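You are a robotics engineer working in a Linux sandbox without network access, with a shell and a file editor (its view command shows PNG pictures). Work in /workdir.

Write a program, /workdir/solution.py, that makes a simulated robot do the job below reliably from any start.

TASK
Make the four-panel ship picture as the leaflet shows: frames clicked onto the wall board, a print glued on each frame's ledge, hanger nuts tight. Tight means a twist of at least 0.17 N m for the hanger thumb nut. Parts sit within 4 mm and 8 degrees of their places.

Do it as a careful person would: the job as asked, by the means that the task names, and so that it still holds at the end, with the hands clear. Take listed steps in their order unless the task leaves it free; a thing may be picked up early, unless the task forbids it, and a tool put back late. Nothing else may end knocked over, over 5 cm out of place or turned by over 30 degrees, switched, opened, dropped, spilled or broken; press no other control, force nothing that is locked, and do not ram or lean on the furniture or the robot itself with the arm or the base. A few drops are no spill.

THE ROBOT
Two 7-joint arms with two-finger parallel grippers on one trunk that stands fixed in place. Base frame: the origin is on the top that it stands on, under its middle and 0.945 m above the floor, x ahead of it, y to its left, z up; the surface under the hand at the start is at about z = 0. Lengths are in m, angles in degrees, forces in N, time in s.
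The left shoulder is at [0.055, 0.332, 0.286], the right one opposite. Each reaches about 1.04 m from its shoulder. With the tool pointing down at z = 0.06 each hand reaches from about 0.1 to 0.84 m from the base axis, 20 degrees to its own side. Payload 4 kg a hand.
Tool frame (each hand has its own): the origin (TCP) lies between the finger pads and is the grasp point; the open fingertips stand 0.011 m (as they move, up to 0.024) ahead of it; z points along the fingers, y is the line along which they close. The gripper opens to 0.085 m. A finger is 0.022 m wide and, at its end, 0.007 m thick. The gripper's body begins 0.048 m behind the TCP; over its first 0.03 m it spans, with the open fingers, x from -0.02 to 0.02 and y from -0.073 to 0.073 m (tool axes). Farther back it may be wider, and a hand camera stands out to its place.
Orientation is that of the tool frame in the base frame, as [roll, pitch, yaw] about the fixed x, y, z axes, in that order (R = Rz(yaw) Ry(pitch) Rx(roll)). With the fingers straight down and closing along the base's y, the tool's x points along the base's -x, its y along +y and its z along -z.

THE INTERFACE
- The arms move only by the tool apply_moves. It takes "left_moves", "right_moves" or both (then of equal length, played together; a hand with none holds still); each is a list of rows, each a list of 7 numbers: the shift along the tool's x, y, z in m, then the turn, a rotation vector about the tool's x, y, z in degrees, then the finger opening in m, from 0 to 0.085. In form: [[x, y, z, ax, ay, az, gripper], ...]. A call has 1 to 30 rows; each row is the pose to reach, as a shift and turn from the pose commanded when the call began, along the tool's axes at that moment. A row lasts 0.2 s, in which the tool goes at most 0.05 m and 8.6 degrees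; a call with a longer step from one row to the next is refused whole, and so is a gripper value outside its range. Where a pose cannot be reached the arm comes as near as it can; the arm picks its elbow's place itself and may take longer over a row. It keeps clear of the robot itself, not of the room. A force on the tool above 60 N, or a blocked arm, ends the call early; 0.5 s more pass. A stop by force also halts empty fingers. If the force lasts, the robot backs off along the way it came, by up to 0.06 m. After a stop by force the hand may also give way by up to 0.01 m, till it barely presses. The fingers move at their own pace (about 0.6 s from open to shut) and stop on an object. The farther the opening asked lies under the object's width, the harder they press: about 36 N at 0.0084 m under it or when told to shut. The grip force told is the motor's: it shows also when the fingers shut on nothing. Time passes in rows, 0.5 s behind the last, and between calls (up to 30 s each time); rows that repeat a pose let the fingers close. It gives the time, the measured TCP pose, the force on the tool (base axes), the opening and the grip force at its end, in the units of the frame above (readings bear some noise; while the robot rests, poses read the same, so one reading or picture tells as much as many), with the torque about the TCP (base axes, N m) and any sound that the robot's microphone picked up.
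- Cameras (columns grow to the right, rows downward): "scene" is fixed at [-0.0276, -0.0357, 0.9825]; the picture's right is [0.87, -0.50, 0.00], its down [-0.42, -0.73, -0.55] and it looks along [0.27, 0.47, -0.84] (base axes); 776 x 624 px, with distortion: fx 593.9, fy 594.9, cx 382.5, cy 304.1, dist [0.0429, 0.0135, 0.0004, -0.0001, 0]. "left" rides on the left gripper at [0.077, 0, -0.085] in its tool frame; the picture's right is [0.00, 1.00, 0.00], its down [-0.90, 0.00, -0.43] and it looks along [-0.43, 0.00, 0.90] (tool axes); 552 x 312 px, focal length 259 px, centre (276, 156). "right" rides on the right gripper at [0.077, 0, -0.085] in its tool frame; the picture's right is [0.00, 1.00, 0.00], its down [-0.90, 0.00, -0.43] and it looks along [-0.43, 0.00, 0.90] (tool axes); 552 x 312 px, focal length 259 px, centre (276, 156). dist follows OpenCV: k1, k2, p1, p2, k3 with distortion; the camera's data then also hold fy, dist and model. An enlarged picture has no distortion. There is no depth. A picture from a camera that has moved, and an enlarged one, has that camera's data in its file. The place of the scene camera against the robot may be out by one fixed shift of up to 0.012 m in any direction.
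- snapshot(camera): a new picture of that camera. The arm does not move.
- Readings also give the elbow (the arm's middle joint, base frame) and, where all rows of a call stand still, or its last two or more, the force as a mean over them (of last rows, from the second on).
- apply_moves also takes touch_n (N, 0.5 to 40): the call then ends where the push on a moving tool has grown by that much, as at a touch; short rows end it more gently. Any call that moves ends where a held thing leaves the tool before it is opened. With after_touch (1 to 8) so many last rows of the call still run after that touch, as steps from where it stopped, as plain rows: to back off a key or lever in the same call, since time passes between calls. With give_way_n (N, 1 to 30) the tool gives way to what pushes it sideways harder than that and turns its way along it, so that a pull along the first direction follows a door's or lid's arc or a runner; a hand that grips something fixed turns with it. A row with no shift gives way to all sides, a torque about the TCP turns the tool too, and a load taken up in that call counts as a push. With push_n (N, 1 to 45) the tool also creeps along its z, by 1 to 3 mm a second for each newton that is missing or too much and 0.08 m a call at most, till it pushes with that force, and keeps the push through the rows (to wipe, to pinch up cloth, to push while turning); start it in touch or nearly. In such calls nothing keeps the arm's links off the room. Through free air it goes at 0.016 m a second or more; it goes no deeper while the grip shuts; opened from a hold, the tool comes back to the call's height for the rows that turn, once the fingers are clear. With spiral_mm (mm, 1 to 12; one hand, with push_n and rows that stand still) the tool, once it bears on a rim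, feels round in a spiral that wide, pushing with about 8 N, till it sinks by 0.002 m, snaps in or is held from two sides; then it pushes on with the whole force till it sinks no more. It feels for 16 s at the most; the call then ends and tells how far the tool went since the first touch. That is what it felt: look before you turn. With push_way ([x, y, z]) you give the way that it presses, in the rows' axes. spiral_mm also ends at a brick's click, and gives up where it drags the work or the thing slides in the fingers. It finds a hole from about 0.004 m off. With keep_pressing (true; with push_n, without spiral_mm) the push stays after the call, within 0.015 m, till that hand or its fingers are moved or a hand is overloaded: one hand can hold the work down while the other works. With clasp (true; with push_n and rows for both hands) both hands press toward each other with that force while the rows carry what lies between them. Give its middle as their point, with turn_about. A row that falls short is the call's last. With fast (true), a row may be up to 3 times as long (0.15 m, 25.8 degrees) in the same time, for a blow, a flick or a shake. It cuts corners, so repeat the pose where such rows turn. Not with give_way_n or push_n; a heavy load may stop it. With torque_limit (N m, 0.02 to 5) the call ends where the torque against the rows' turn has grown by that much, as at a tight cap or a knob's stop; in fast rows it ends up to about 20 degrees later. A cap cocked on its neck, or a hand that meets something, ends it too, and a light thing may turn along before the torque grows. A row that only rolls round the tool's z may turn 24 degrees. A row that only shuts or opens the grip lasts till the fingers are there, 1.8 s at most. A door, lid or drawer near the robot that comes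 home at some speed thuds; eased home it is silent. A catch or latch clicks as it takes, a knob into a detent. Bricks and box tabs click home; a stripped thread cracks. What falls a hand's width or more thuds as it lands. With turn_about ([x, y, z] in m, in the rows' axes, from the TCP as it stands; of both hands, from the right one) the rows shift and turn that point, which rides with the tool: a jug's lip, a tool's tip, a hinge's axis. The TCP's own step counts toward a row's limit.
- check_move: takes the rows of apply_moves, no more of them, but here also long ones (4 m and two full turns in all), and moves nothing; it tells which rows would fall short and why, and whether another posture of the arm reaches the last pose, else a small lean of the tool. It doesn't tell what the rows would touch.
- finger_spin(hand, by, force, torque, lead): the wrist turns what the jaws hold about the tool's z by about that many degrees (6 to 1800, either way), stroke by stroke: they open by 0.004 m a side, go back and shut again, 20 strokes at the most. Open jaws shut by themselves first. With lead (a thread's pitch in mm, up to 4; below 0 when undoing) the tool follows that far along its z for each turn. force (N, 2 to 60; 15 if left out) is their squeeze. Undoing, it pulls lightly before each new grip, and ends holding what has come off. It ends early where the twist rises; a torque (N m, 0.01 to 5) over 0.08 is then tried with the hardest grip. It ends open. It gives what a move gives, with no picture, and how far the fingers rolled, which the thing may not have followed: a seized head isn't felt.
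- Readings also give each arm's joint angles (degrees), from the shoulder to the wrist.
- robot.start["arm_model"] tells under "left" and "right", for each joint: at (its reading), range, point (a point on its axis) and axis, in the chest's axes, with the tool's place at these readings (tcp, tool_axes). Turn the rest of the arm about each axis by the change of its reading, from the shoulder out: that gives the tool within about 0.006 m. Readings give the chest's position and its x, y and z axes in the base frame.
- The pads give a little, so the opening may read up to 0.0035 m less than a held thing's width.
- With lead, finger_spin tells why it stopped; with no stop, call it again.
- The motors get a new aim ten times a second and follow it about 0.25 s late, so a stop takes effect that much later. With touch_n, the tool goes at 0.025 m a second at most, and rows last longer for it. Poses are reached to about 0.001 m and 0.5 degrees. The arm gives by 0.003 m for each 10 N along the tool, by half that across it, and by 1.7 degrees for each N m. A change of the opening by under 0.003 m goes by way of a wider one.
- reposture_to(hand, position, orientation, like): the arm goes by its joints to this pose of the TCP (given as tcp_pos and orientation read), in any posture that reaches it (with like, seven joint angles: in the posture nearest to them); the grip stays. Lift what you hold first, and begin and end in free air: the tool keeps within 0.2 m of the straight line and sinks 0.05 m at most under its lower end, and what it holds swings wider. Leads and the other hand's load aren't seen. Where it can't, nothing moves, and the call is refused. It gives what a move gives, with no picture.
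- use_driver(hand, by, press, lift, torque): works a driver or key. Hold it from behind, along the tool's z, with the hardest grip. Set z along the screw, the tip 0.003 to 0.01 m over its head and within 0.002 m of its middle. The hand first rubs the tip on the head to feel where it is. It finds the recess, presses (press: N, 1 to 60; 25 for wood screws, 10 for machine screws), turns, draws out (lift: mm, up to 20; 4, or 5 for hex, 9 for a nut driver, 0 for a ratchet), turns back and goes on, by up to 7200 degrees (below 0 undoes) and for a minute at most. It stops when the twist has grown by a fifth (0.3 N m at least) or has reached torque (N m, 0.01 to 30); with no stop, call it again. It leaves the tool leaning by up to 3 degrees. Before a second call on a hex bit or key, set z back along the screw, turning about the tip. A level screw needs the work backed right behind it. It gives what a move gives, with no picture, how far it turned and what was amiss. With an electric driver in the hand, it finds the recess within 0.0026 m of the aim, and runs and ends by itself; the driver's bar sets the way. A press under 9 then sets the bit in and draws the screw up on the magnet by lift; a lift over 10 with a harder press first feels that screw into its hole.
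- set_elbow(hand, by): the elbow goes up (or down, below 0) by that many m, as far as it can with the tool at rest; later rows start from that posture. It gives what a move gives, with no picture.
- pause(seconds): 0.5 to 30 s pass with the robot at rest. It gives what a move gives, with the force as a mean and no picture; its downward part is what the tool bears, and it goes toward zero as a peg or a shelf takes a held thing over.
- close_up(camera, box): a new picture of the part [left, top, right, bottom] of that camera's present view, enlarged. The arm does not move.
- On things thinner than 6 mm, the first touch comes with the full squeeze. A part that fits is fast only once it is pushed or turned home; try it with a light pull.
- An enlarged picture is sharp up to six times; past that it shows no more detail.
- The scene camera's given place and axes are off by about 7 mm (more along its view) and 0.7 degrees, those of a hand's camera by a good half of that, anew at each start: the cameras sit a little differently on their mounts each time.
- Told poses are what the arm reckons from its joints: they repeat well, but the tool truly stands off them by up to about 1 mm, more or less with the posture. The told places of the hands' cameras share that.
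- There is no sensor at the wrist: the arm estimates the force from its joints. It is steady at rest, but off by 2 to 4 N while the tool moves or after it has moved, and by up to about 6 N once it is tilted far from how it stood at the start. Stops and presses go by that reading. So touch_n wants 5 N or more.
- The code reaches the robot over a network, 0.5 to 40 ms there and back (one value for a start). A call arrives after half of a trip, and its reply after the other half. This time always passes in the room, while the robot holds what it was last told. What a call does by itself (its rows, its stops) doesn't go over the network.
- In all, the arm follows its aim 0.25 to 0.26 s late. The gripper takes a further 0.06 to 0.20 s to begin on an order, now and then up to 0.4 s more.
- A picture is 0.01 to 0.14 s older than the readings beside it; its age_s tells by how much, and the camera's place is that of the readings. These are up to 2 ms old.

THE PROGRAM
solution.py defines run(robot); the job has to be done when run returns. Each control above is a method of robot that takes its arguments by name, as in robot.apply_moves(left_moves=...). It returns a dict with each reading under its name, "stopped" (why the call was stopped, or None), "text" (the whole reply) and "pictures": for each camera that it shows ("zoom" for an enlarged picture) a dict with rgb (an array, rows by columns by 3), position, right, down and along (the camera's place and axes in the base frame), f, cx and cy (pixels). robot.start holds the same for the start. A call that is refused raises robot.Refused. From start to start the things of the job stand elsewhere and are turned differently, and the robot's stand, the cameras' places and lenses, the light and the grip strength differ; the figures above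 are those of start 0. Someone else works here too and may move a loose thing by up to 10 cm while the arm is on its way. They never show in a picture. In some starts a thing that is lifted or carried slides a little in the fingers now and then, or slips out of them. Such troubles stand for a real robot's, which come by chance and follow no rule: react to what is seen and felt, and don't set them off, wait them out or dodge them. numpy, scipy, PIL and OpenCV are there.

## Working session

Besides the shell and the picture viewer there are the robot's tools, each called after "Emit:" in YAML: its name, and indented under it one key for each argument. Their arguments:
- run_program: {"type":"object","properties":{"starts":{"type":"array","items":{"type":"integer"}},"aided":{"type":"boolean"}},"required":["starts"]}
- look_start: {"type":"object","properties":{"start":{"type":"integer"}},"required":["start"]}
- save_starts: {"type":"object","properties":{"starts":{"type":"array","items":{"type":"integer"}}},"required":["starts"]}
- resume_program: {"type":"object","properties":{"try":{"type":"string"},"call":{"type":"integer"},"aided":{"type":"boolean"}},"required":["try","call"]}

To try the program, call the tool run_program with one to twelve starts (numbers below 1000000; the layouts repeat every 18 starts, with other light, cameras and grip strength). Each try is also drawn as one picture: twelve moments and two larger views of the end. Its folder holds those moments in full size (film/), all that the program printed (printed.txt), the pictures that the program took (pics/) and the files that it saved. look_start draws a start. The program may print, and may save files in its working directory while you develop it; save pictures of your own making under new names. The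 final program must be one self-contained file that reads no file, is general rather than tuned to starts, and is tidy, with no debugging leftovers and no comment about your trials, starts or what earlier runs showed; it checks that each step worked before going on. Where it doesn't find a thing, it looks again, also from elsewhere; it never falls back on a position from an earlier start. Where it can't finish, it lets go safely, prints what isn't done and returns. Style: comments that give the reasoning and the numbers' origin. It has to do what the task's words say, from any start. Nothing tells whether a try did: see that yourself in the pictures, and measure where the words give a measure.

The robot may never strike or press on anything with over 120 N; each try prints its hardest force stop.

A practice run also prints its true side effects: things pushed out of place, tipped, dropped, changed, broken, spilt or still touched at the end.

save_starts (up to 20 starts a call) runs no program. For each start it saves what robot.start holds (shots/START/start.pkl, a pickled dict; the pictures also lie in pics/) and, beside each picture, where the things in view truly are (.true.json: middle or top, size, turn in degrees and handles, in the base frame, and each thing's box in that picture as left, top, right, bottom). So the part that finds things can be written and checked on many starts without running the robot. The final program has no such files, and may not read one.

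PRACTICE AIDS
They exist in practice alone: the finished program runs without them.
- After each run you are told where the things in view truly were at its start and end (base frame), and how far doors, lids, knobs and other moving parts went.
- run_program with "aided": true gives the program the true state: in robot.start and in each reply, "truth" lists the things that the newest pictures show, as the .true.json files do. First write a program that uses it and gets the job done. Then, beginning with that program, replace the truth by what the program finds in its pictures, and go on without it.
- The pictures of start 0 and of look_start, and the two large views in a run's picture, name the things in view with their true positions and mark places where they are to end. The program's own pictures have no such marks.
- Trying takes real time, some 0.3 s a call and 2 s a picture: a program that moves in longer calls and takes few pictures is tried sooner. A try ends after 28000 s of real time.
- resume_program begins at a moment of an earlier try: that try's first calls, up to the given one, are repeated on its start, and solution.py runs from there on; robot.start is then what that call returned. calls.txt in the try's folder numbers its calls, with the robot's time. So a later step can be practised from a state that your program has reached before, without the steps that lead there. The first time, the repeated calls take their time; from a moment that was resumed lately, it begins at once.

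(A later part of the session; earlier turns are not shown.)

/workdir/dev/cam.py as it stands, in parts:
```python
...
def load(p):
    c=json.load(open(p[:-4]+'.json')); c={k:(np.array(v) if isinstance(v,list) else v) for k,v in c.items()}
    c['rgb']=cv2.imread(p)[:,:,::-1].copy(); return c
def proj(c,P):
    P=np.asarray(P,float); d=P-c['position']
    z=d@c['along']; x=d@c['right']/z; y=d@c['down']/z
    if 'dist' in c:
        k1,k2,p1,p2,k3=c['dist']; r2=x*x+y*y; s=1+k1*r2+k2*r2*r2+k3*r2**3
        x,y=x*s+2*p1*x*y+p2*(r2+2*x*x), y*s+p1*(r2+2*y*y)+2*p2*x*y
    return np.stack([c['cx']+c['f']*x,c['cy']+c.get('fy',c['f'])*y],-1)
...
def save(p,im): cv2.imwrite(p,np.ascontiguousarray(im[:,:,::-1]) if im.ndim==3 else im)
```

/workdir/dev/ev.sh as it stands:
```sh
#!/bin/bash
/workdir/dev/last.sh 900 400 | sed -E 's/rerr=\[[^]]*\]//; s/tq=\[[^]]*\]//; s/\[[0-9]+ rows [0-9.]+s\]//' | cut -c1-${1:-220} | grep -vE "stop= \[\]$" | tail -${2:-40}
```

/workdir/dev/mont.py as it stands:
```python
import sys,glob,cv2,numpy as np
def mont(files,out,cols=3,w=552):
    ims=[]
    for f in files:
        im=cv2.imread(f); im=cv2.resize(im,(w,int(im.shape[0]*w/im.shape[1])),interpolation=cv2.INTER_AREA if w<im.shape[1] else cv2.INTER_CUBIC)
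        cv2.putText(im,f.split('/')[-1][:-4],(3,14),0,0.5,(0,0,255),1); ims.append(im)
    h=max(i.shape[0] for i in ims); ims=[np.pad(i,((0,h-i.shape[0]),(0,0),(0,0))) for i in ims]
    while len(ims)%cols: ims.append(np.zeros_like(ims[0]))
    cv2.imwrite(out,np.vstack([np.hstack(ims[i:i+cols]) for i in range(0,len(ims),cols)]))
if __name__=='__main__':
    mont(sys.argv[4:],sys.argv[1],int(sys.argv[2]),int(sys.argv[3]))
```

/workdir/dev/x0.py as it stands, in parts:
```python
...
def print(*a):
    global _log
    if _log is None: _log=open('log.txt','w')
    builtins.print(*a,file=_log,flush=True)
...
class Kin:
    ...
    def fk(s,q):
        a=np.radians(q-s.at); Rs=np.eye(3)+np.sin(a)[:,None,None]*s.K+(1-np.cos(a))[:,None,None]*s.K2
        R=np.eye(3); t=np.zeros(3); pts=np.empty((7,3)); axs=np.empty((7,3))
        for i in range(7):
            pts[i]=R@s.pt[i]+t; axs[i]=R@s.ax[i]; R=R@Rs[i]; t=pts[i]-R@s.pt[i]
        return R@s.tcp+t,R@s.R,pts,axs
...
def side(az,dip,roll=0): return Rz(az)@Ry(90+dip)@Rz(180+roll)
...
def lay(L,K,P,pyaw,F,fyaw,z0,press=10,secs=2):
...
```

```bash
cd /workdir; cat > dev/lay.py <<'E'
import json,glob,numpy as np
def truth(s):
    out=[]
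    for f in sorted(glob.glob(f'/workdir/shots/{s}/pics/*.true.json')):
        for t in json.load(open(f))['things']:
            if not any(o['name']==t['name'] and np.allclose(o['centre'],t['centre'],atol=.002) for o in out): out.append(t)
    return out
E
python3 - <<'E'
import sys; sys.path.insert(0,'/workdir/dev')
from lay import *
import cv2
for t in truth(0): print({k:v for k,v in t.items() if k!='box'})
S=420
tiles=[]
for s in range(18):
    im=np.full((int(1.0*S),int(1.75*S),3),255,np.uint8)
    def P(x,y): return (int((1.15-y)*S),int((0.75-x)*S))
    for y in(.33,-.33):
        cv2.circle(im,P(.06,y),int(.046*S),(0,0,0),-1)
        for r in(.24,.73): cv2.circle(im,P(.06,y),int(r*S),(200,200,200),1)
    for t in truth(s):
        c=t['centre']; a=np.radians(t.get('yaw',0)); sx,sy=t['size'][:2]
        n=t['name']
        col=(0,0,0) if 'frame' in n else (0,140,200) if 'hanger' in n else (200,0,0) if 'print' in n else (200,0,200) if 'glue' in n else (0,150,0) if 'board' in n else (150,150,150)
        pts=[P(c[0]+np.cos(a)*u*sx/2-np.sin(a)*v*sy/2,c[1]+np.sin(a)*u*sx/2+np.cos(a)*v*sy/2) for u,v in((1,1),(1,-1),(-1,-1),(-1,1))]
        cv2.polylines(im,[np.array(pts)],True,col,2 if 'nut' in n or 'glue' in n else 1)
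        if 'wall board' in n:
            for u in(-.12,.12): cv2.circle(im,P(c[0]+np.cos(a)*u-np.sin(a)*.091,c[1]+np.sin(a)*u+np.cos(a)*.091),3,(0,0,255),-1)
    cv2.putText(im,str(s),(10,30),0,1,(0,0,255),2); cv2.rectangle(im,(0,0),(im.shape[1]-1,im.shape[0]-1),(0,0,0))
    tiles.append(im)
for k in range(2):
    cv2.imwrite(f'/workdir/v/lay{k}.png',np.vstack([np.hstack(tiles[k*9+i*3:k*9+i*3+3]) for i in range(3)]))
E
```

```text
{'name': 'wall board', 'centre': [0.318, 0.5, 0.015], 'size': [0.37, 0.2, 0.03], 'yaw': -90.0, 'tilt': 0, 'foot_top_z': [0.0, 0.03]}
{'name': 'rock print', 'centre': [0.482, 0.13, 0.021], 'size': [0.058, 0.133, 0.005], 'yaw': -92.0, 'tilt': 0, 'foot_top_z': [0.018, 0.023]}
{'name': 'bow print', 'centre': [0.318, 0.135, 0.021], 'size': [0.058, 0.133, 0.005], 'yaw': -92.0, 'tilt': 0, 'foot_top_z': [0.018, 0.023]}
{'name': 'stern print', 'centre': [0.479, 0.04, 0.021], 'size': [0.058, 0.133, 0.005], 'yaw': -92.0, 'tilt': 0, 'foot_top_z': [0.018, 0.023]}
{'name': 'wave print', 'centre': [0.315, 0.045, 0.021], 'size': [0.058, 0.133, 0.005], 'yaw': -92.0, 'tilt': 0, 'foot_top_z': [0.018, 0.023]}
{'name': 'brass wall hanger', 'centre': [0.133, 0.565, 0.002], 'size': [0.022, 0.052, 0.004], 'yaw': 54.0, 'tilt': 0, 'foot_top_z': [0.0, 0.004]}
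{'name': 'brass wall hanger', 'centre': [0.171, 0.74, 0.002], 'size': [0.022, 0.052, 0.004], 'yaw': -70.0, 'tilt': 0, 'foot_top_z': [0.0, 0.004]}
{'name': 'small box frame', 'centre': [0.228, 0.851, 0.011], 'size': [0.073, 0.148, 0.022], 'yaw': -123.0, 'tilt': 0, 'foot_top_z': [0.0, 0.022]}
{'name': 'small box frame', 'centre': [0.379, 0.996, 0.011], 'size': [0.073, 0.148, 0.022], 'yaw': -2.0, 'tilt': 0, 'foot_top_z': [0.0, 0.022]}
{'name': 'small box frame', 'centre': [0.495, 0.797, 0.011], 'size': [0.073, 0.148, 0.022], 'yaw': -86.0, 'tilt': 0, 'foot_top_z': [0.0, 0.022]}
{'name': 'small box frame', 'centre': [0.505, 0.951, 0.011], 'size': [0.073, 0.148, 0.022], 'yaw': 4.0, 'tilt': 0, 'foot_top_z': [0.0, 0.022]}
{'name': 'hanger thumb nut', 'centre': [0.134, 0.235, 0.007], 'size': [0.025, 0.025, 0.014], 'yaw': -34.0, 'tilt': 0, 'foot_top_z': [0.0, 0.014]}
{'name': 'hanger thumb nut', 'centre': [0.186, 0.298, 0.007], 'size': [0.025, 0.025, 0.014], 'yaw': 174.0, 'tilt': 0, 'foot_top_z': [0.0, 0.014]}
{'name': 'print rest', 'centre': [0.398, 0.087, 0.009], 'size': [0.17, 0.32, 0.018], 'yaw': -92.0, 'tilt': 0, 'foot_top_z': [0.0, 0.018]}
{'name': 'small glue bottle', 'centre': [0.381, 0.228, 0.063], 'size': [0.038, 0.038, 0.125], 'yaw': -95.0, 'tilt': 0, 'foot_top_z': [0.0, 0.125]}
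{'name': 'fourth turn button', 'centre': [0.336, -0.137, 0.026], 'handles': [[0.339, -0.137, 0.03]], 'moves': 'turns', 'axis': [0.0, 0.0, 1.0], 'pivot': [0.325, -0.137, 0.023], 'now': 0.0, 'shut_open': [0.0, 110.0]}Traceback (most recent call last):
  File "<stdin>", line 14, in <module>
KeyError: 'size'
```

View /workdir/v/lay0.png

```text
The path /workdir/v/lay0.png does not exist. Please provide a valid path.
```

View /workdir/v/lay1.png

```text
The path /workdir/v/lay1.png does not exist. Please provide a valid path.
```

```bash
cd /workdir; cat > dev/drawlay.py <<'E'
import sys; sys.path.insert(0,'/workdir/dev')
from lay import *
import cv2
S=400
tiles=[]
for s in range(18):
    im=np.full((int(.9*S),int(1.75*S),3),255,np.uint8)
    def P(x,y): return (int((1.15-y)*S),int((0.72-x)*S))
    for y in(.33,-.33):
        cv2.circle(im,P(.06,y),int(.046*S),(0,0,0),-1)
        for r in(.24,.73): cv2.circle(im,P(.06,y),int(r*S),(200,200,200),1)
    for t in truth(s):
        if 'size' not in t: continue
        c=t['centre']; a=np.radians(t.get('yaw',0)); sx,sy=t['size'][:2]
        n=t['name']
        col=(0,0,0) if 'small box frame' in n else (0,140,200) if 'hanger' in n else (200,0,0) if 'print' in n else (200,0,200) if 'glue' in n else (0,150,0) if 'board' in n else (150,150,150)
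        pts=[P(c[0]+np.cos(a)*u*sx/2-np.sin(a)*v*sy/2,c[1]+np.sin(a)*u*sx/2+np.cos(a)*v*sy/2) for u,v in((1,1),(1,-1),(-1,-1),(-1,1))]
        cv2.polylines(im,[np.array(pts)],True,col,2 if 'nut' in n or 'glue' in n else 1)
        if 'wall board' in n:
            for u in(-.12,.12): cv2.circle(im,P(c[0]+np.cos(a)*u-np.sin(a)*.091,c[1]+np.sin(a)*u+np.cos(a)*.091),3,(0,0,255),-1)
    cv2.putText(im,str(s),(10,30),0,1,(0,0,255),2); cv2.rectangle(im,(0,0),(im.shape[1]-1,im.shape[0]-1),(0,0,0))
    tiles.append(im)
for k in range(2):
    cv2.imwrite(f'/workdir/v/lay{k}.png',np.vstack([np.hstack(tiles[k*9+i*3:k*9+i*3+3]) for i in range(3)]))
E
python3 dev/drawlay.py
```

```text
(no output)
```

View /workdir/v/lay0.png

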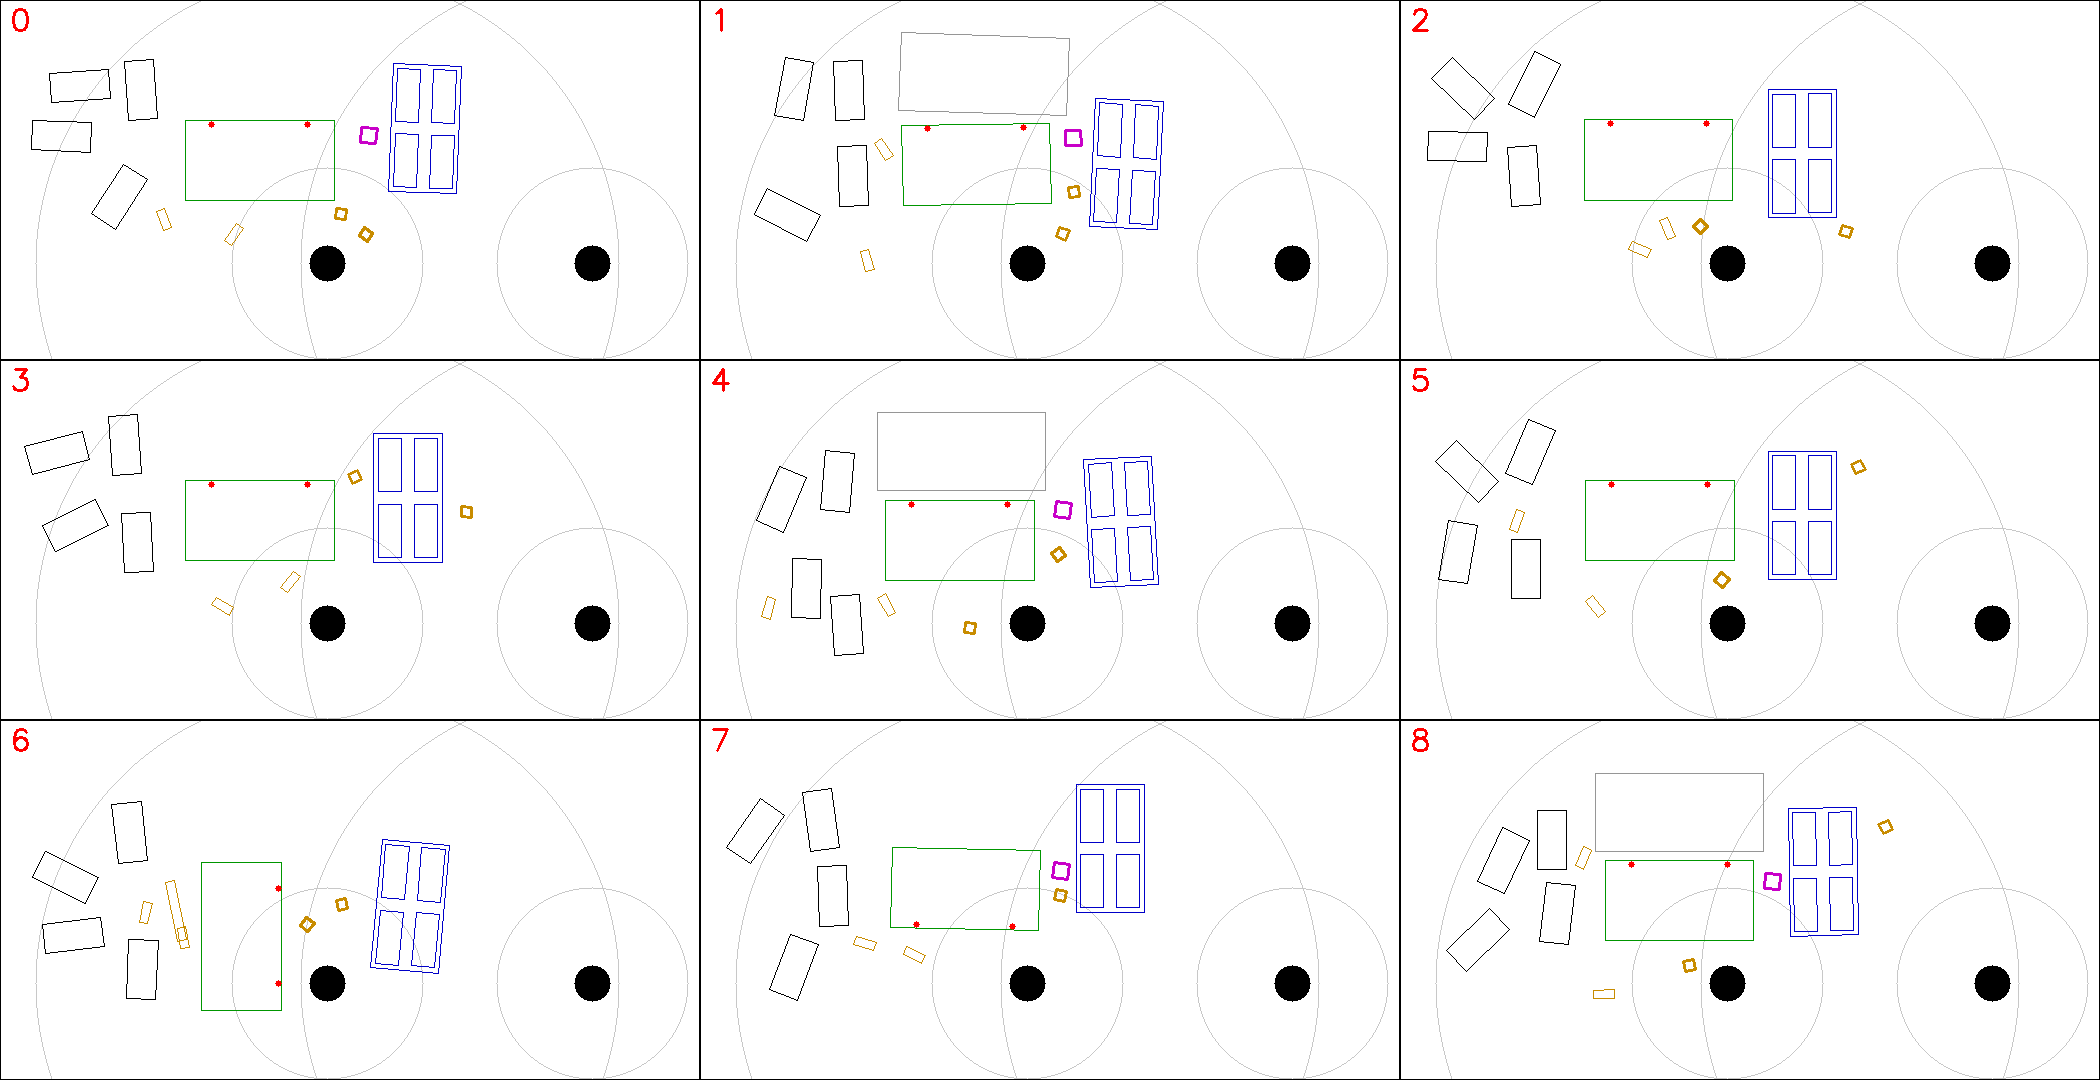

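View /workdir/v/lay1.png

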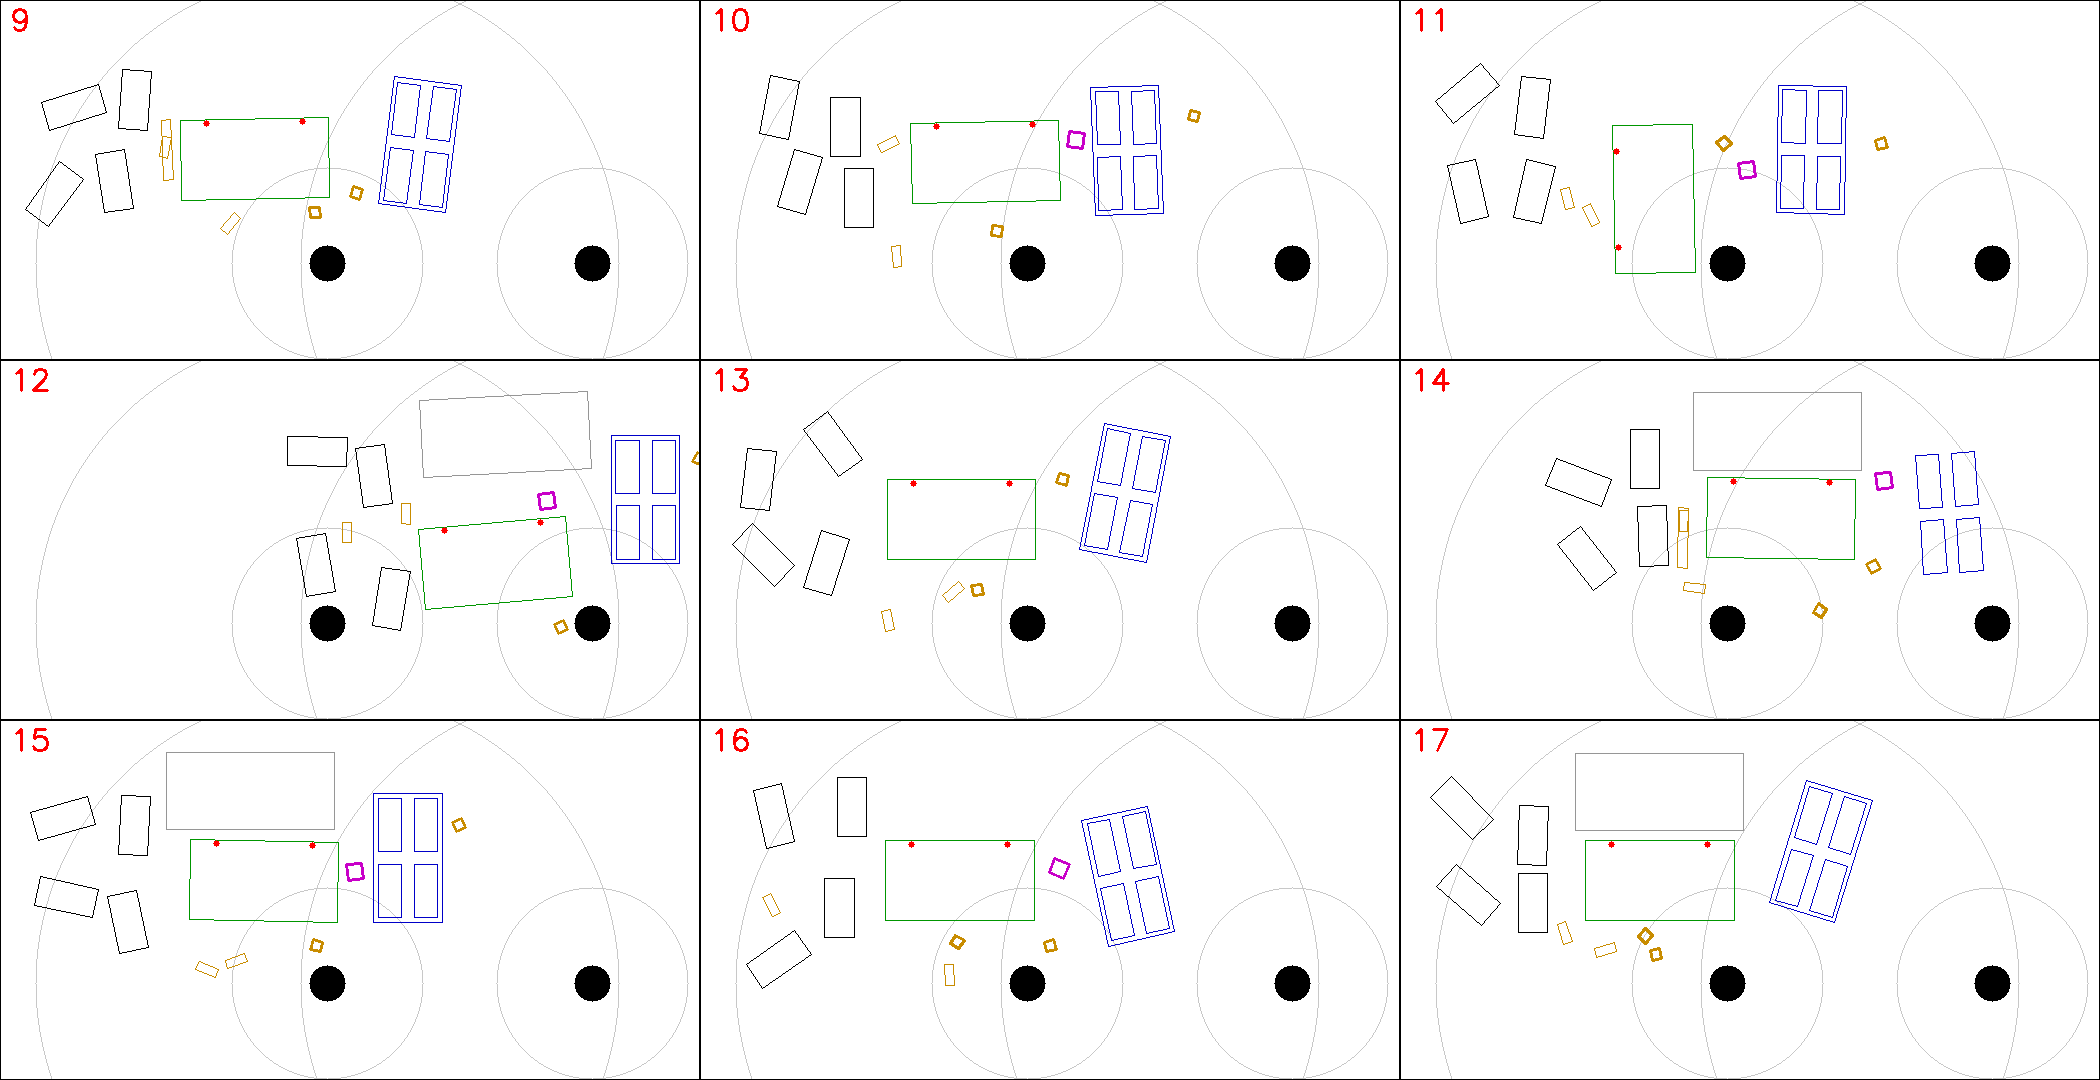

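```bash
cd /workdir; python3 - <<'E'
import sys; sys.path.insert(0,'/workdir/dev')
import pickle,numpy as np
from x0 import Kin
np.set_printoptions(precision=4,suppress=True,linewidth=150)
for s in (0,12):
  st=pickle.load(open(f'/workdir/shots/{s}/start.pkl','rb'))
  print(st['chest position'],st['chest axes'])
  for h in('left','right'):
    K=Kin(st,h); p,R,pts,ax=K.fk(np.zeros(7))
    if s==0: print(h,p,R.ravel()); print(np.hstack([pts,ax]))
    else: print(h,p,R.ravel())
for s in range(18):
  st=pickle.load(open(f'/workdir/shots/{s}/start.pkl','rb'))
  print(s,st['left_tcp_pos'],np.round(st['left_joint angles']).astype(int),st['right_tcp_pos'],np.round(st['right_joint angles']).astype(int),st['pictures']['scene']['position'])
E
grep -h repose runs/010_start0/log.txt | cut -c1-200 | head -12
```

```text
[-0.0002, 0.0, 0.2858] [[1.0, -0.0004, 0.0], [0.0004, 1.0, 0.0], [0.0, 0.0, 1.0]]
left [0.0599 0.3287 1.3305] [-1.     -0.0001 -0.      0.0001 -1.      0.0001 -0.      0.0001  1.    ]
[[ 0.0598  0.33    0.1575  0.      0.     -1.    ]
 [ 0.0597  0.3354  0.2858  0.      1.      0.    ]
 [ 0.0598  0.3417  0.4962 -0.      0.      1.    ]
 [ 0.0598  0.3353  0.7066  0.0001  1.     -0.    ]
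 [ 0.0598  0.329   0.9151  0.      0.      1.    ]
 [ 0.0598  0.3288  1.021   0.0001  1.     -0.0001]
 [ 0.0599  0.3287  1.1884 -0.      0.0001  1.    ]]
right [ 0.0596 -0.3286  1.3304] [-1.      0.0002 -0.0001 -0.0002 -1.      0.     -0.0001  0.      1.    ]
[[ 0.0598 -0.33    0.1575  0.      0.      1.    ]
 [ 0.0598 -0.3353  0.2858 -0.      1.      0.    ]
 [ 0.0597 -0.3418  0.4962  0.0001  0.     -1.    ]
 [ 0.0598 -0.3353  0.7066 -0.0001  1.     -0.    ]
 [ 0.0598 -0.329   0.9151  0.0001  0.     -1.    ]
 [ 0.0597 -0.3288  1.0209 -0.0001  1.     -0.    ]
 [ 0.0596 -0.3287  1.1884  0.0001 -0.     -1.    ]]
[-0.0, -0.0, 0.2857] [[1.0, -0.0004, 0.0], [0.0004, 1.0, 0.0], [0.0, 0.0, 1.0]]
left [0.0599 0.3288 1.3303] [-1.      0.0001  0.     -0.0001 -1.      0.0001  0.      0.0001  1.    ]
right [ 0.06   -0.3287  1.3304] [-1.     -0.      0.0001  0.     -1.     -0.      0.0001 -0.      1.    ]
0 [0.0698, 0.6799, 0.3283] [-70   6  21  97  -2  78 -89] [0.3718, 0.0573, 0.3003] [ 52  26   2  73  -1  80 130] [-0.0276 -0.0357  0.9825]
1 [0.4403, 0.6102, 0.2776] [ -24   24   19   82   -8   75 -136] [0.3748, 0.0314, 0.275] [ 48  25  -1  81   0  74 131] [-0.0539  1.2909  0.6525]
2 [0.0648, 0.8012, 0.2807] [-81  24  13  82  -5  75 -86] [0.3729, 0.0438, 0.2924] [ 50  25   0  76   0  78 130] [-0.533   1.2871  0.424 ]
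3 [0.0617, 0.6753, 0.3309] [-85   5   5  97   0  78 -90] [0.3757, 0.017, 0.3032] [ 50  22   4  79  -2  79 134] [-0.1302  1.2032  0.9688]
4 [0.4187, 0.5317, 0.2807] [  -8   16   28   94   -8   72 -142] [0.3693, 0.0713, 0.3338] [ 54  27   3  66  -1  87 129] [-0.3453  1.2481  0.6701]
5 [0.0622, 0.6765, 0.3164] [-85   6   5  99   0  76 -89] [0.3748, 0.0325, 0.2686] [ 49  25   0  81   0  74 131] [-0.2149  1.3324  1.2631]
6 [0.0649, 0.8021, 0.3076] [-71  24  28  78 -11  80 -80] [0.3716, 0.0601, 0.3429] [ 52  26   2  66  -1  88 129] [-0.0542 -0.1751  0.7994]
7 [0.169, 0.6626, 0.3437] [ -56    5   18   94   -2   81 -106] [0.3748, 0.0343, 0.3464] [ 51  23   3  70  -1  87 132] [-0.4649  1.271   0.5691]
8 [0.4526, 0.4773, 0.2912] [  19   22   57   92  -19   77 -140] [0.4513, 0.0862, 0.2517] [ 48  38   4  62  -2  80 135] [-0.2466  1.2054  0.7248]
9 [0.2058, 0.7817, 0.2603] [ -60   25   18   84   -8   72 -101] [0.3751, 0.0284, 0.2668] [ 48  25  -1  82   0  73 131] [-0.0198 -0.2601  0.6566]
10 [0.0648, 0.8016, 0.2461] [-80  25  14  86  -6  70 -85] [0.3711, 0.0656, 0.2566] [ 52  29   0  78   0  74 128] [-0.0445 -0.2398  0.8999]
11 [0.0623, 0.6763, 0.3421] [-84   5   6  95   0  80 -90] [0.3695, 0.0716, 0.3467] [ 56  27   6  64  -3  89 130] [-0.0631  1.3562  0.7863]
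12 [0.543, -0.0188, 0.3169] [ 33  43  -9  42   6  95 142] [0.4472, -0.4594, 0.3222] [  24   19   60   89  -17   81 -144] [-0.1155  0.073   1.1429]
13 [0.0628, 0.6773, 0.3116] [-84   6   6 100  -1  75 -89] [0.3757, 0.0203, 0.3429] [ 49  22   2  72  -1  86 133] [-0.3746  1.3453  1.1581]
14 [0.4725, 0.5062, 0.2491] [   2   24   37   91  -15   70 -142] [0.3749, 0.0254, 0.3094] [ 51  23   4  77  -2  80 133] [-0.1156 -0.2109  0.9959]
15 [0.4467, 0.5474, 0.2807] [  -6   21   34   88  -12   74 -139] [0.3711, 0.0621, 0.2186] [ 51  30  -1  83   0  67 128] [-0.3507  1.2791  0.763 ]
16 [0.0652, 0.8019, 0.2989] [-71  24  28  80 -11  79 -80] [0.3711, 0.0594, 0.3208] [ 52  26   2  70  -1  84 130] [-0.0546  1.413   0.5201]
17 [0.46, 0.4753, 0.2881] [  24   26   66   91  -24   79 -135] [0.3755, 0.0217, 0.2489] [ 45  25  -4  85   2  70 130] [-0.2623  1.1555  0.9224]
r t=3.6 repose 1.4s p=[ 0.4317 -0.0487  0.3052] err=[-0.3 -0.1  0.1] rerr=[-0.2 -0.   0.1] f=[-1.2  2.5 -0.2] tq=[-0.38, -0.11, -0.06] w=0.085 gf=0.0 q=[41, 22, 5, 79, 0, 79, 72] stop= []
r t=7.2 repose 1.5s p=[ 0.4603 -0.1623  0.3082] err=[-0.2 -0.6 -0. ] rerr=[-0.  -0.  -0.1] f=[-1.8  0.5 -0.4] tq=[-0.13, -0.31, -0.05] w=0.085 gf=0.1 q=[33, 17, 12, 86, -2, 77, 16] stop= []
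r t=10.8 repose 2.1s p=[ 0.4571 -0.272   0.3088] err=[-0.1 -0.1 -0. ] rerr=[ 0.1  0.  -0.1] f=[-0.4  3.  -0.1] tq=[-0.35, 0.04, -0.02] w=0.085 gf=0.1 q=[24, 13, 18, 92, -2, 75, -41] stop= []
r t=14.4 repose 1.3s p=[ 0.4255 -0.37    0.3062] err=[-0.  -0.2 -0.2] rerr=[ 0.1  0.1 -0.1] f=[1.1 1.8 0.7] tq=[-0.38, 0.24, 0.03] w=0.085 gf=0.1 q=[15, 9, 24, 98, -2, 74, -98] stop= []
r t=17.9 repose 2.1s p=[ 0.3702 -0.4495  0.2999] err=[ 0.2  0.5 -0.1] rerr=[0.1 0.  0.1] f=[1.4 2.  0.1] tq=[-0.25, 0.25, -0.02] w=0.085 gf=0.0 q=[7, 4, 31, 104, -2, 72, -155] stop= []
```

```bash
cd /workdir; ls runs/010_start0 runs/010_start0/film runs/010_start0/pics | head -70; python3 dev/mont.py v/m.png 3 660 shots/12/pics/000_scene.png shots/14/pics/000_scene.png shots/7/pics/000_scene.png shots/11/pics/000_scene.png shots/4/pics/000_scene.png shots/9/pics/000_scene.png
```

```text
runs/010_start0:
calls.txt
film
film.png
log.txt
pics
printed.txt
solution.py

runs/010_start0/film:
00_0s.png
01_7s.png
02_7s.png
03_14s.png
04_20s.png
05_20s.png
06_27s.png
07_27s.png
08_34s.png
09_39s.png
10_39s.png
11_43s.png

runs/010_start0/pics:
000_left.json
000_left.png
000_right.json
000_right.png
000_scene.json
000_scene.png
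027_left.json
027_left.png
```

View /workdir/v/m.png

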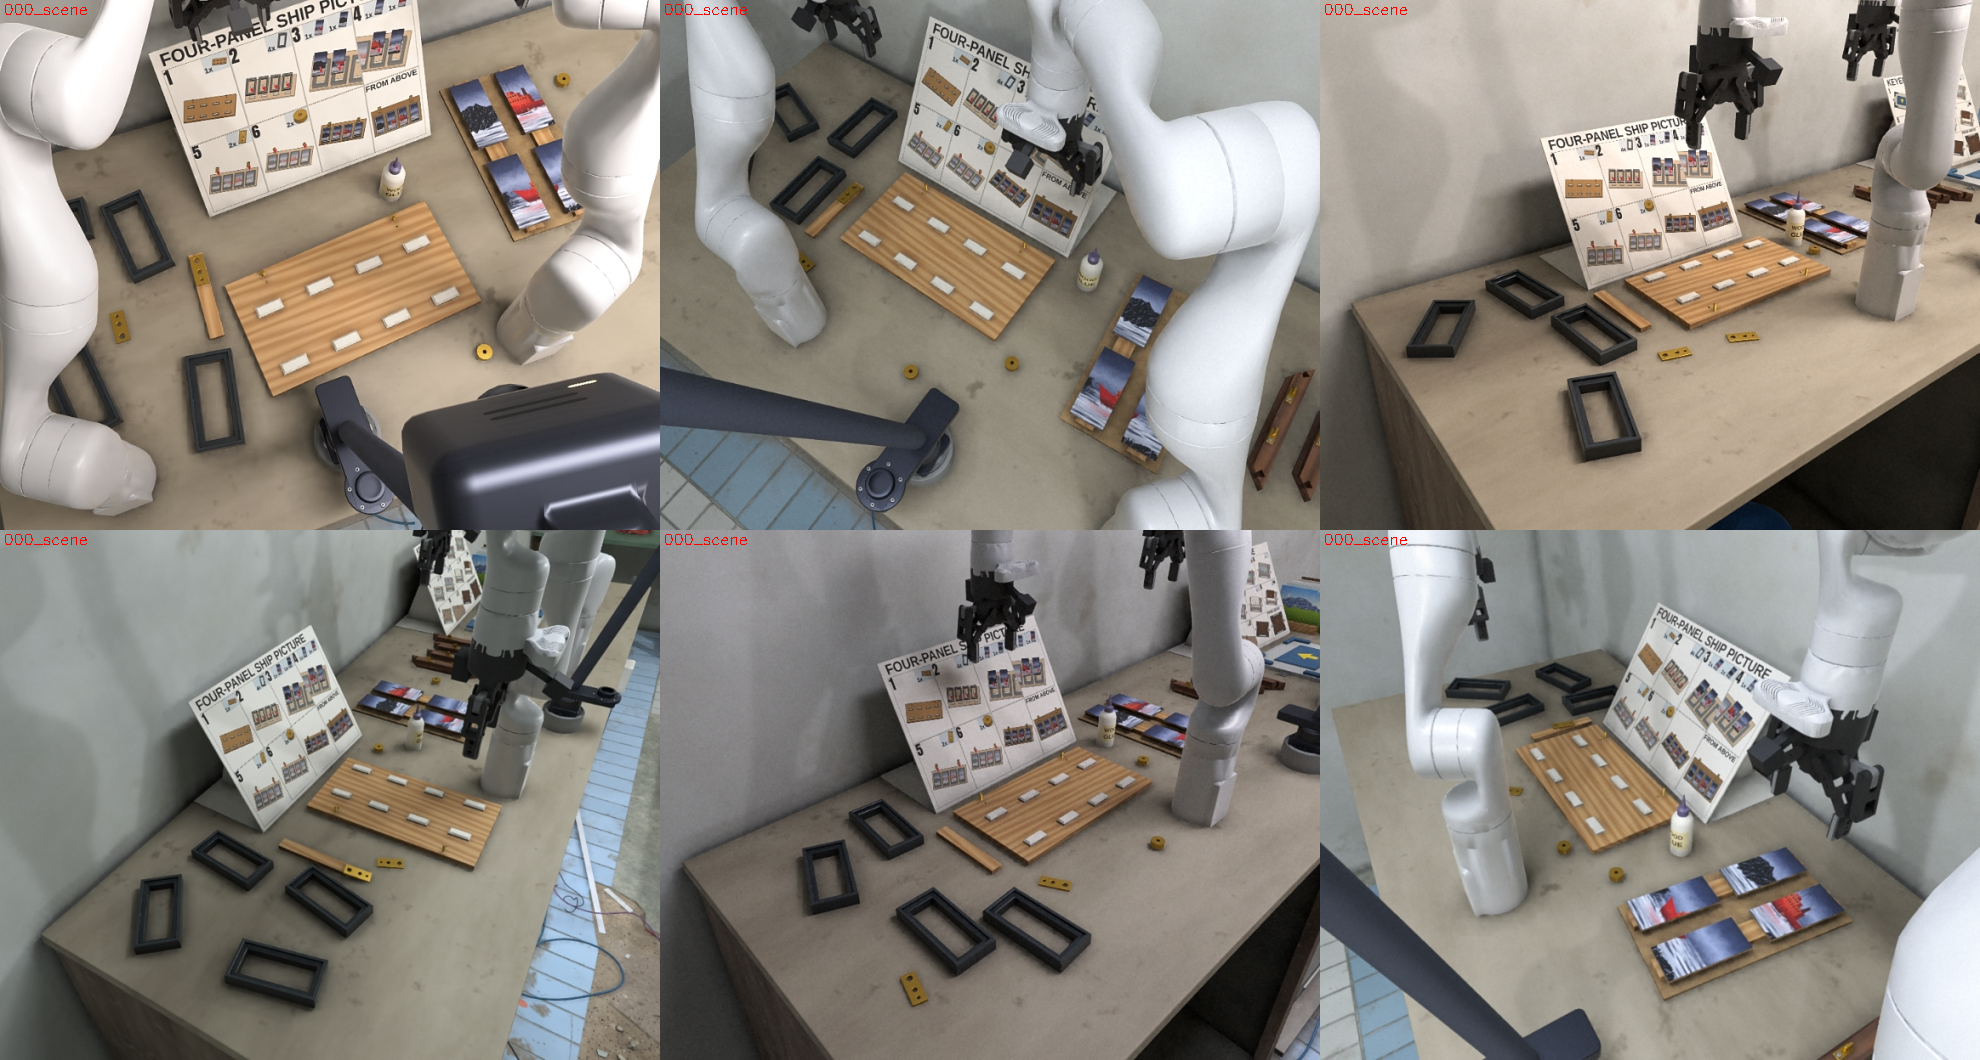

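```bash
mkdir -p /workdir/src; cd /workdir; cat > src/10_head.py <<'E'
"""Builds the four-panel ship picture: frames, glue, prints, hangers, nuts.

Lengths are in m, angles in degrees, forces in N. A pose is a 4 x 4 matrix in the base frame.
"""
import itertools

import cv2
import numpy as np
from scipy import ndimage
from scipy.optimize import least_squares
from scipy.spatial.transform import Rotation

UP = np.array([0.0, 0.0, 1.0])


class Trouble(Exception):
    """A step did not work out; the caller may try it again."""


# ---------------------------------------------------------------- poses

def turn(axis, degrees):
    """Pose(s) turned about the axis 'x', 'y' or 'z'."""
    angle = np.radians(np.asarray(degrees, float))
    i, j = {"x": (1, 2), "y": (2, 0), "z": (0, 1)}[axis]
    pose = np.tile(np.eye(4), angle.shape + (1, 1))
    pose[..., i, i] = pose[..., j, j] = np.cos(angle)
    pose[..., j, i] = np.sin(angle)
    pose[..., i, j] = -np.sin(angle)
    return pose


def shift(x=0.0, y=0.0, z=0.0):
    pose = np.eye(4)
    pose[:3, 3] = x, y, z
    return pose


def flat(x, y, z, yaw):
    """Pose of a thing that lies level."""
    return shift(x, y, z) @ turn("z", yaw)


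def pose_of(position, rotation):
    pose = shift(*position)
    pose[:3, :3] = rotation
    return pose


def inverse(pose):
    return np.linalg.inv(pose)


def carry(pose, points):
    """Points given in the pose's own frame, in the frame that the pose is given in."""
    return np.asarray(points, float) @ pose[:3, :3].T + pose[:3, 3]


def yaw_of(pose):
    return np.degrees(np.arctan2(pose[1, 0], pose[0, 0]))


def wrap(degrees, period=360.0):
    return (degrees + period / 2) % period - period / 2


def rotvec_of(pose):
    return Rotation.from_matrix(pose[:3, :3]).as_rotvec(degrees=True)


def norm(vectors):
    return np.linalg.norm(vectors, axis=-1)


def gap(a, b):
    """Level distance between two poses."""
    return norm(a[:2, 3] - b[:2, 3])


# Tool pointing straight down, closing along y, its camera on the -x side.
DOWN = turn("y", 180)
E
cat > src/20_kin.py <<'E'


# ---------------------------------------------------------------- kinematics and room

def tip_ahead(opening):
    """How far the fingertips stand ahead of the TCP: they swing on 57 mm links."""
    return np.sqrt(0.0571 ** 2 - (opening / 2 - 0.0049) ** 2) - 0.0327


class Chain:
    """One arm's joints. Stretched upright, their axes alternate between z and y."""

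    ELBOWS = np.array([0.0, -20, 20, -45, 45, -70, 70])  # third-joint angles to choose from

    def __init__(self, start, side):
        model = start["arm_model"][side]
        points = np.vstack([model["point"], model["tcp"]]) + start["chest position"]
        axes = np.array(model["axis"], float)
        for i in range(7):
            back = Rotation.from_rotvec(-model["at"][i] * axes[i] / norm(axes[i]), degrees=True)
            points[i + 1:] = points[i] + back.apply(points[i + 1:] - points[i])
            axes[i:] = back.apply(axes[i:])
        self.signs = np.sign(axes.sum(axis=1))
        self.limits = np.array(model["range"], float)
        self.foot = points[0]
        self.links = np.diff(points, axis=0)

    def forward(self, joints):
        """Places of the joints (n, 7, 3) and poses of the tool (n, 4, 4)."""
        joints = np.atleast_2d(joints)
        pose, places = shift(*self.foot)[None].repeat(len(joints), 0), []
        for i in range(7):
            places.append(pose[:, :3, 3])
            pose = pose @ turn("zy"[i % 2], self.signs[i] * joints[:, i]) @ shift(*self.links[i])
        return np.stack(places, 1), pose @ turn("z", 180)

    def solve(self, poses, elbow, flip):
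        """Joint angles for tool poses, given the third joint and the wrist's sense (+1 or -1).

        Closed form: the distance of the wrist fixes joint 4, its direction joints 1 and 2, and
        what is left of the turn joints 5 to 7. All three arguments broadcast; NaN is no reach.
        """
        upper, fore = self.links[1:3, 2].sum(), self.links[3:5, 2].sum()
        a, b = self.links[0:2, 1].sum(), self.links[2:4, 1].sum()  # sideways steps in the arm
        wrist = poses[..., :3, 3] - poses[..., :3, 2] * self.links[5:, 2].sum()
        x, y, z = np.moveaxis(wrist - self.foot - UP * self.links[0, 2], -1, 0)
        t3 = np.radians(elbow * self.signs[2])
        rest = x * x + y * y + z * z - a * a - b * b - upper ** 2 - fore ** 2 - 2 * a * b * np.cos(t3)
        u, v = 2 * upper * fore, 2 * a * fore * np.sin(t3)
        with np.errstate(invalid="ignore"):
            t4 = np.arctan2(v, u) + np.arccos(rest / np.hypot(u, v))
            vx = fore * np.sin(t4) * np.cos(t3) - b * np.sin(t3)
            vy = fore * np.sin(t4) * np.sin(t3) + b * np.cos(t3) + a
            out = np.sqrt(x * x + y * y - vy * vy)
        t2 = np.arctan2(out, z) - np.arctan2(vx, upper + fore * np.cos(t4))
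        t1 = np.arctan2(y, x) - np.arctan2(vy, out)
        first = np.degrees(np.broadcast_arrays(t1, t2, t3, t4))
        arm = turn("z", first[0]) @ turn("y", first[1]) @ turn("z", first[2]) @ turn("y", first[3])
        w = np.swapaxes(arm[..., :3, :3], -1, -2) @ (poses @ turn("z", 180))[..., :3, :3]
        last = np.degrees(np.broadcast_arrays(
            np.arctan2(flip * w[..., 1, 2], flip * w[..., 0, 2]),
            flip * np.arccos(np.clip(w[..., 2, 2], -1, 1)),
            np.arctan2(flip * w[..., 2, 1], -flip * w[..., 2, 0])))
        return wrap(np.stack(np.broadcast_arrays(*first, *last), -1) * self.signs)

    def slack(self, joints):
        """Degrees to the nearest stop; a nearly stretched elbow counts as one."""
        room = np.minimum(joints - self.limits[:, 0], self.limits[:, 1] - joints).min(-1)
        return np.nan_to_num(np.minimum(room, joints[..., 3] - 15), nan=-1.0)


# Balls (x, y, z, radius) in the tool frame that cover wrist, gripper body and the two cameras.
HAND_BALLS = np.array([
    [0, 0, -0.26, 0.044], [0, 0, -0.21, 0.042], [0, 0, -0.16, 0.042], [0, 0, -0.12, 0.041],
    [0, 0, -0.085, 0.039], [0.052, 0.026, -0.155, 0.026], [0.052, -0.026, -0.155, 0.026],
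    [0.05, 0, -0.11, 0.02], [0.084, 0, -0.098, 0.028]])
FINGER_BALLS = 4  # the last ones of hand_balls(): these are meant to come near things


def hand_balls(opening):
    half, tip = opening / 2, tip_ahead(opening)
    sides = [[0, s * y, z, r] for y, z, r in (
        (0.03 + 0.55 * half, -0.055, 0.022), (half + 0.014, tip - 0.045, 0.018),
        (half + 0.005, tip - 0.024, 0.013), (half + 0.003, tip - 0.009, 0.011)) for s in (1, -1)]
    return np.vstack([HAND_BALLS, sides])


def arm_balls(chain, joints, tool_balls):
    """Middles (n, k, 3) and radii (k) of balls round upper arm, forearm and hand."""
    places, tool = chain.forward(joints)
    along = np.linspace(0, 1, 7)[1:, None]
    upper = places[:, None, 1] + along * (places[:, None, 3] - places[:, None, 1])
    fore = places[:, None, 3] + along * (places[:, None, 5] - places[:, None, 3])
    hand = tool_balls[:, :3] @ np.swapaxes(tool[:, :3, :3], 1, 2) + tool[:, None, :3, 3]
    radii = np.r_[0.052, 0.046, 0.046, 0.048, 0.055, 0.068, 0.055, 0.044, 0.042, 0.042, 0.05, 0.056,
                  tool_balls[:, 3]]
    return np.concatenate([upper, fore, hand], 1), radii


def to_segment(points, a, b):
    along = np.clip(((points - a) * (b - a)).sum(-1) / ((b - a) ** 2).sum(-1), 0, 1)
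    return norm(points - a - along[..., None] * (b - a))
E
cat src/10_head.py src/20_kin.py > /tmp/k.py; python3 - <<'E'
import sys; sys.path[:0]=['/workdir/dev','/tmp']
from k import *
import cam,pickle,time,lay
np.set_printoptions(precision=4,suppress=True,linewidth=150)
tiles=[]
for s in range(18):
    st=pickle.load(open(f'/workdir/shots/{s}/start.pkl','rb'))
    c=st['pictures']['scene']; im=cv2.resize(c['rgb'],None,fx=2,fy=2)
    for h in('left','right'):
        C=Chain(st,h); q=np.array(st[h+'_joint angles']); pl,T=C.forward(q)
        Tm=pose_of(st[h+'_tcp_pos'],Rotation.from_euler('xyz',st[h+'_orientation'],degrees=True).as_matrix())
        if s<3: print(T[0,:3,3]-Tm[:3,3],rotvec_of(inverse(Tm)@T[0]),C.solve(Tm,q[2],1)-q)
        B,r=arm_balls(C,q,hand_balls(.085))
        for b,rr in zip(B[0],r):
            d=(b-c['position'])@c['along']
            if d>.1: cv2.circle(im,tuple((cam.proj(c,b)*2).astype(int).tolist()),int(2*c['f']*rr/d),(255,0,0),1)
    if s in(7,9,14,4): tiles.append(im)
    for t in lay.truth(s):
        if 'leaf' in t['name'] or 'sheet' in t['name']: print(s,t['name'],t['centre'],t['size'],t['yaw'])
q=np.random.uniform(-60,60,(2000,7)); q[:,3]=np.random.uniform(20,140,2000); q[:,1]=np.random.uniform(10,60,2000)
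t=time.time(); T=C.forward(q)[1]; print(time.time()-t); q2=C.solve(T,q[:,2],np.sign(q[:,5])); print(time.time()-t)
print(np.nanmax(norm(C.forward(np.nan_to_num(q2))[1][:,:3,3]-T[:,:3,3])[~np.isnan(q2).any(1)]),np.nanmedian(np.abs(q2-q).max(1)),np.isnan(q2).any(1).sum())
cam.save('/workdir/v/m.png',np.vstack([np.hstack([tiles[0][:620,600:1552],tiles[1][:620,600:1552]]),np.hstack([tiles[2][:620,600:1552],tiles[3][:620,300:1252]])]))
E
```

```text
[-0.0008 -0.      0.0003] [ 0.027   0.0391 -0.0291] [ 0.1574 -0.0171  0.      0.0794 -0.0348 -0.0896 -0.1182]
[-0.0004  0.0003 -0.0001] [ 0.0267  0.0648 -0.0401] [ 0.0032 -0.047   0.      0.0442  0.0348 -0.0591 -0.0485]
[ 0.0002 -0.0005  0.0001] [ 0.0099 -0.0186  0.0827] [-0.0308  0.0434  0.     -0.0417  0.0072  0.007  -0.0593]
[-0.0001 -0.0002 -0.0003] [-0.0486  0.0085 -0.0054] [ 0.0757  0.0375 -0.     -0.1108  0.0403  0.1046 -0.0909]
1 ship picture leaflet [0.534, 0.44, 0.133] [0.42, 0.193, 0.265] -92.0
[-0.0001  0.0002 -0.    ] [ 0.0075 -0.0168 -0.0199] [ 0.0745 -0.0222  0.      0.0358  0.0211 -0.0227 -0.0568]
[ 0.0008 -0.0002 -0.0004] [ 0.0316 -0.0009  0.0807] [ 0.1208 -0.0754 -0.      0.0814 -0.0215 -0.0294 -0.0356]
4 ship picture leaflet [0.491, 0.495, 0.133] [0.42, 0.193, 0.265] -90.0
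8 ship picture leaflet [0.489, 0.45, 0.133] [0.42, 0.193, 0.265] -90.0
12 ship picture leaflet [0.533, -0.113, 0.133] [0.42, 0.193, 0.265] -87.0
14 ship picture leaflet [0.541, 0.207, 0.133] [0.42, 0.193, 0.265] -90.0
15 ship picture leaflet [0.543, 0.523, 0.133] [0.42, 0.193, 0.265] -90.0
17 ship picture leaflet [0.539, 0.5, 0.133] [0.42, 0.193, 0.265] -90.0
0.001971006393432617
0.0032243728637695312
0.00048125921846590394 0.06892218955949225 0
```

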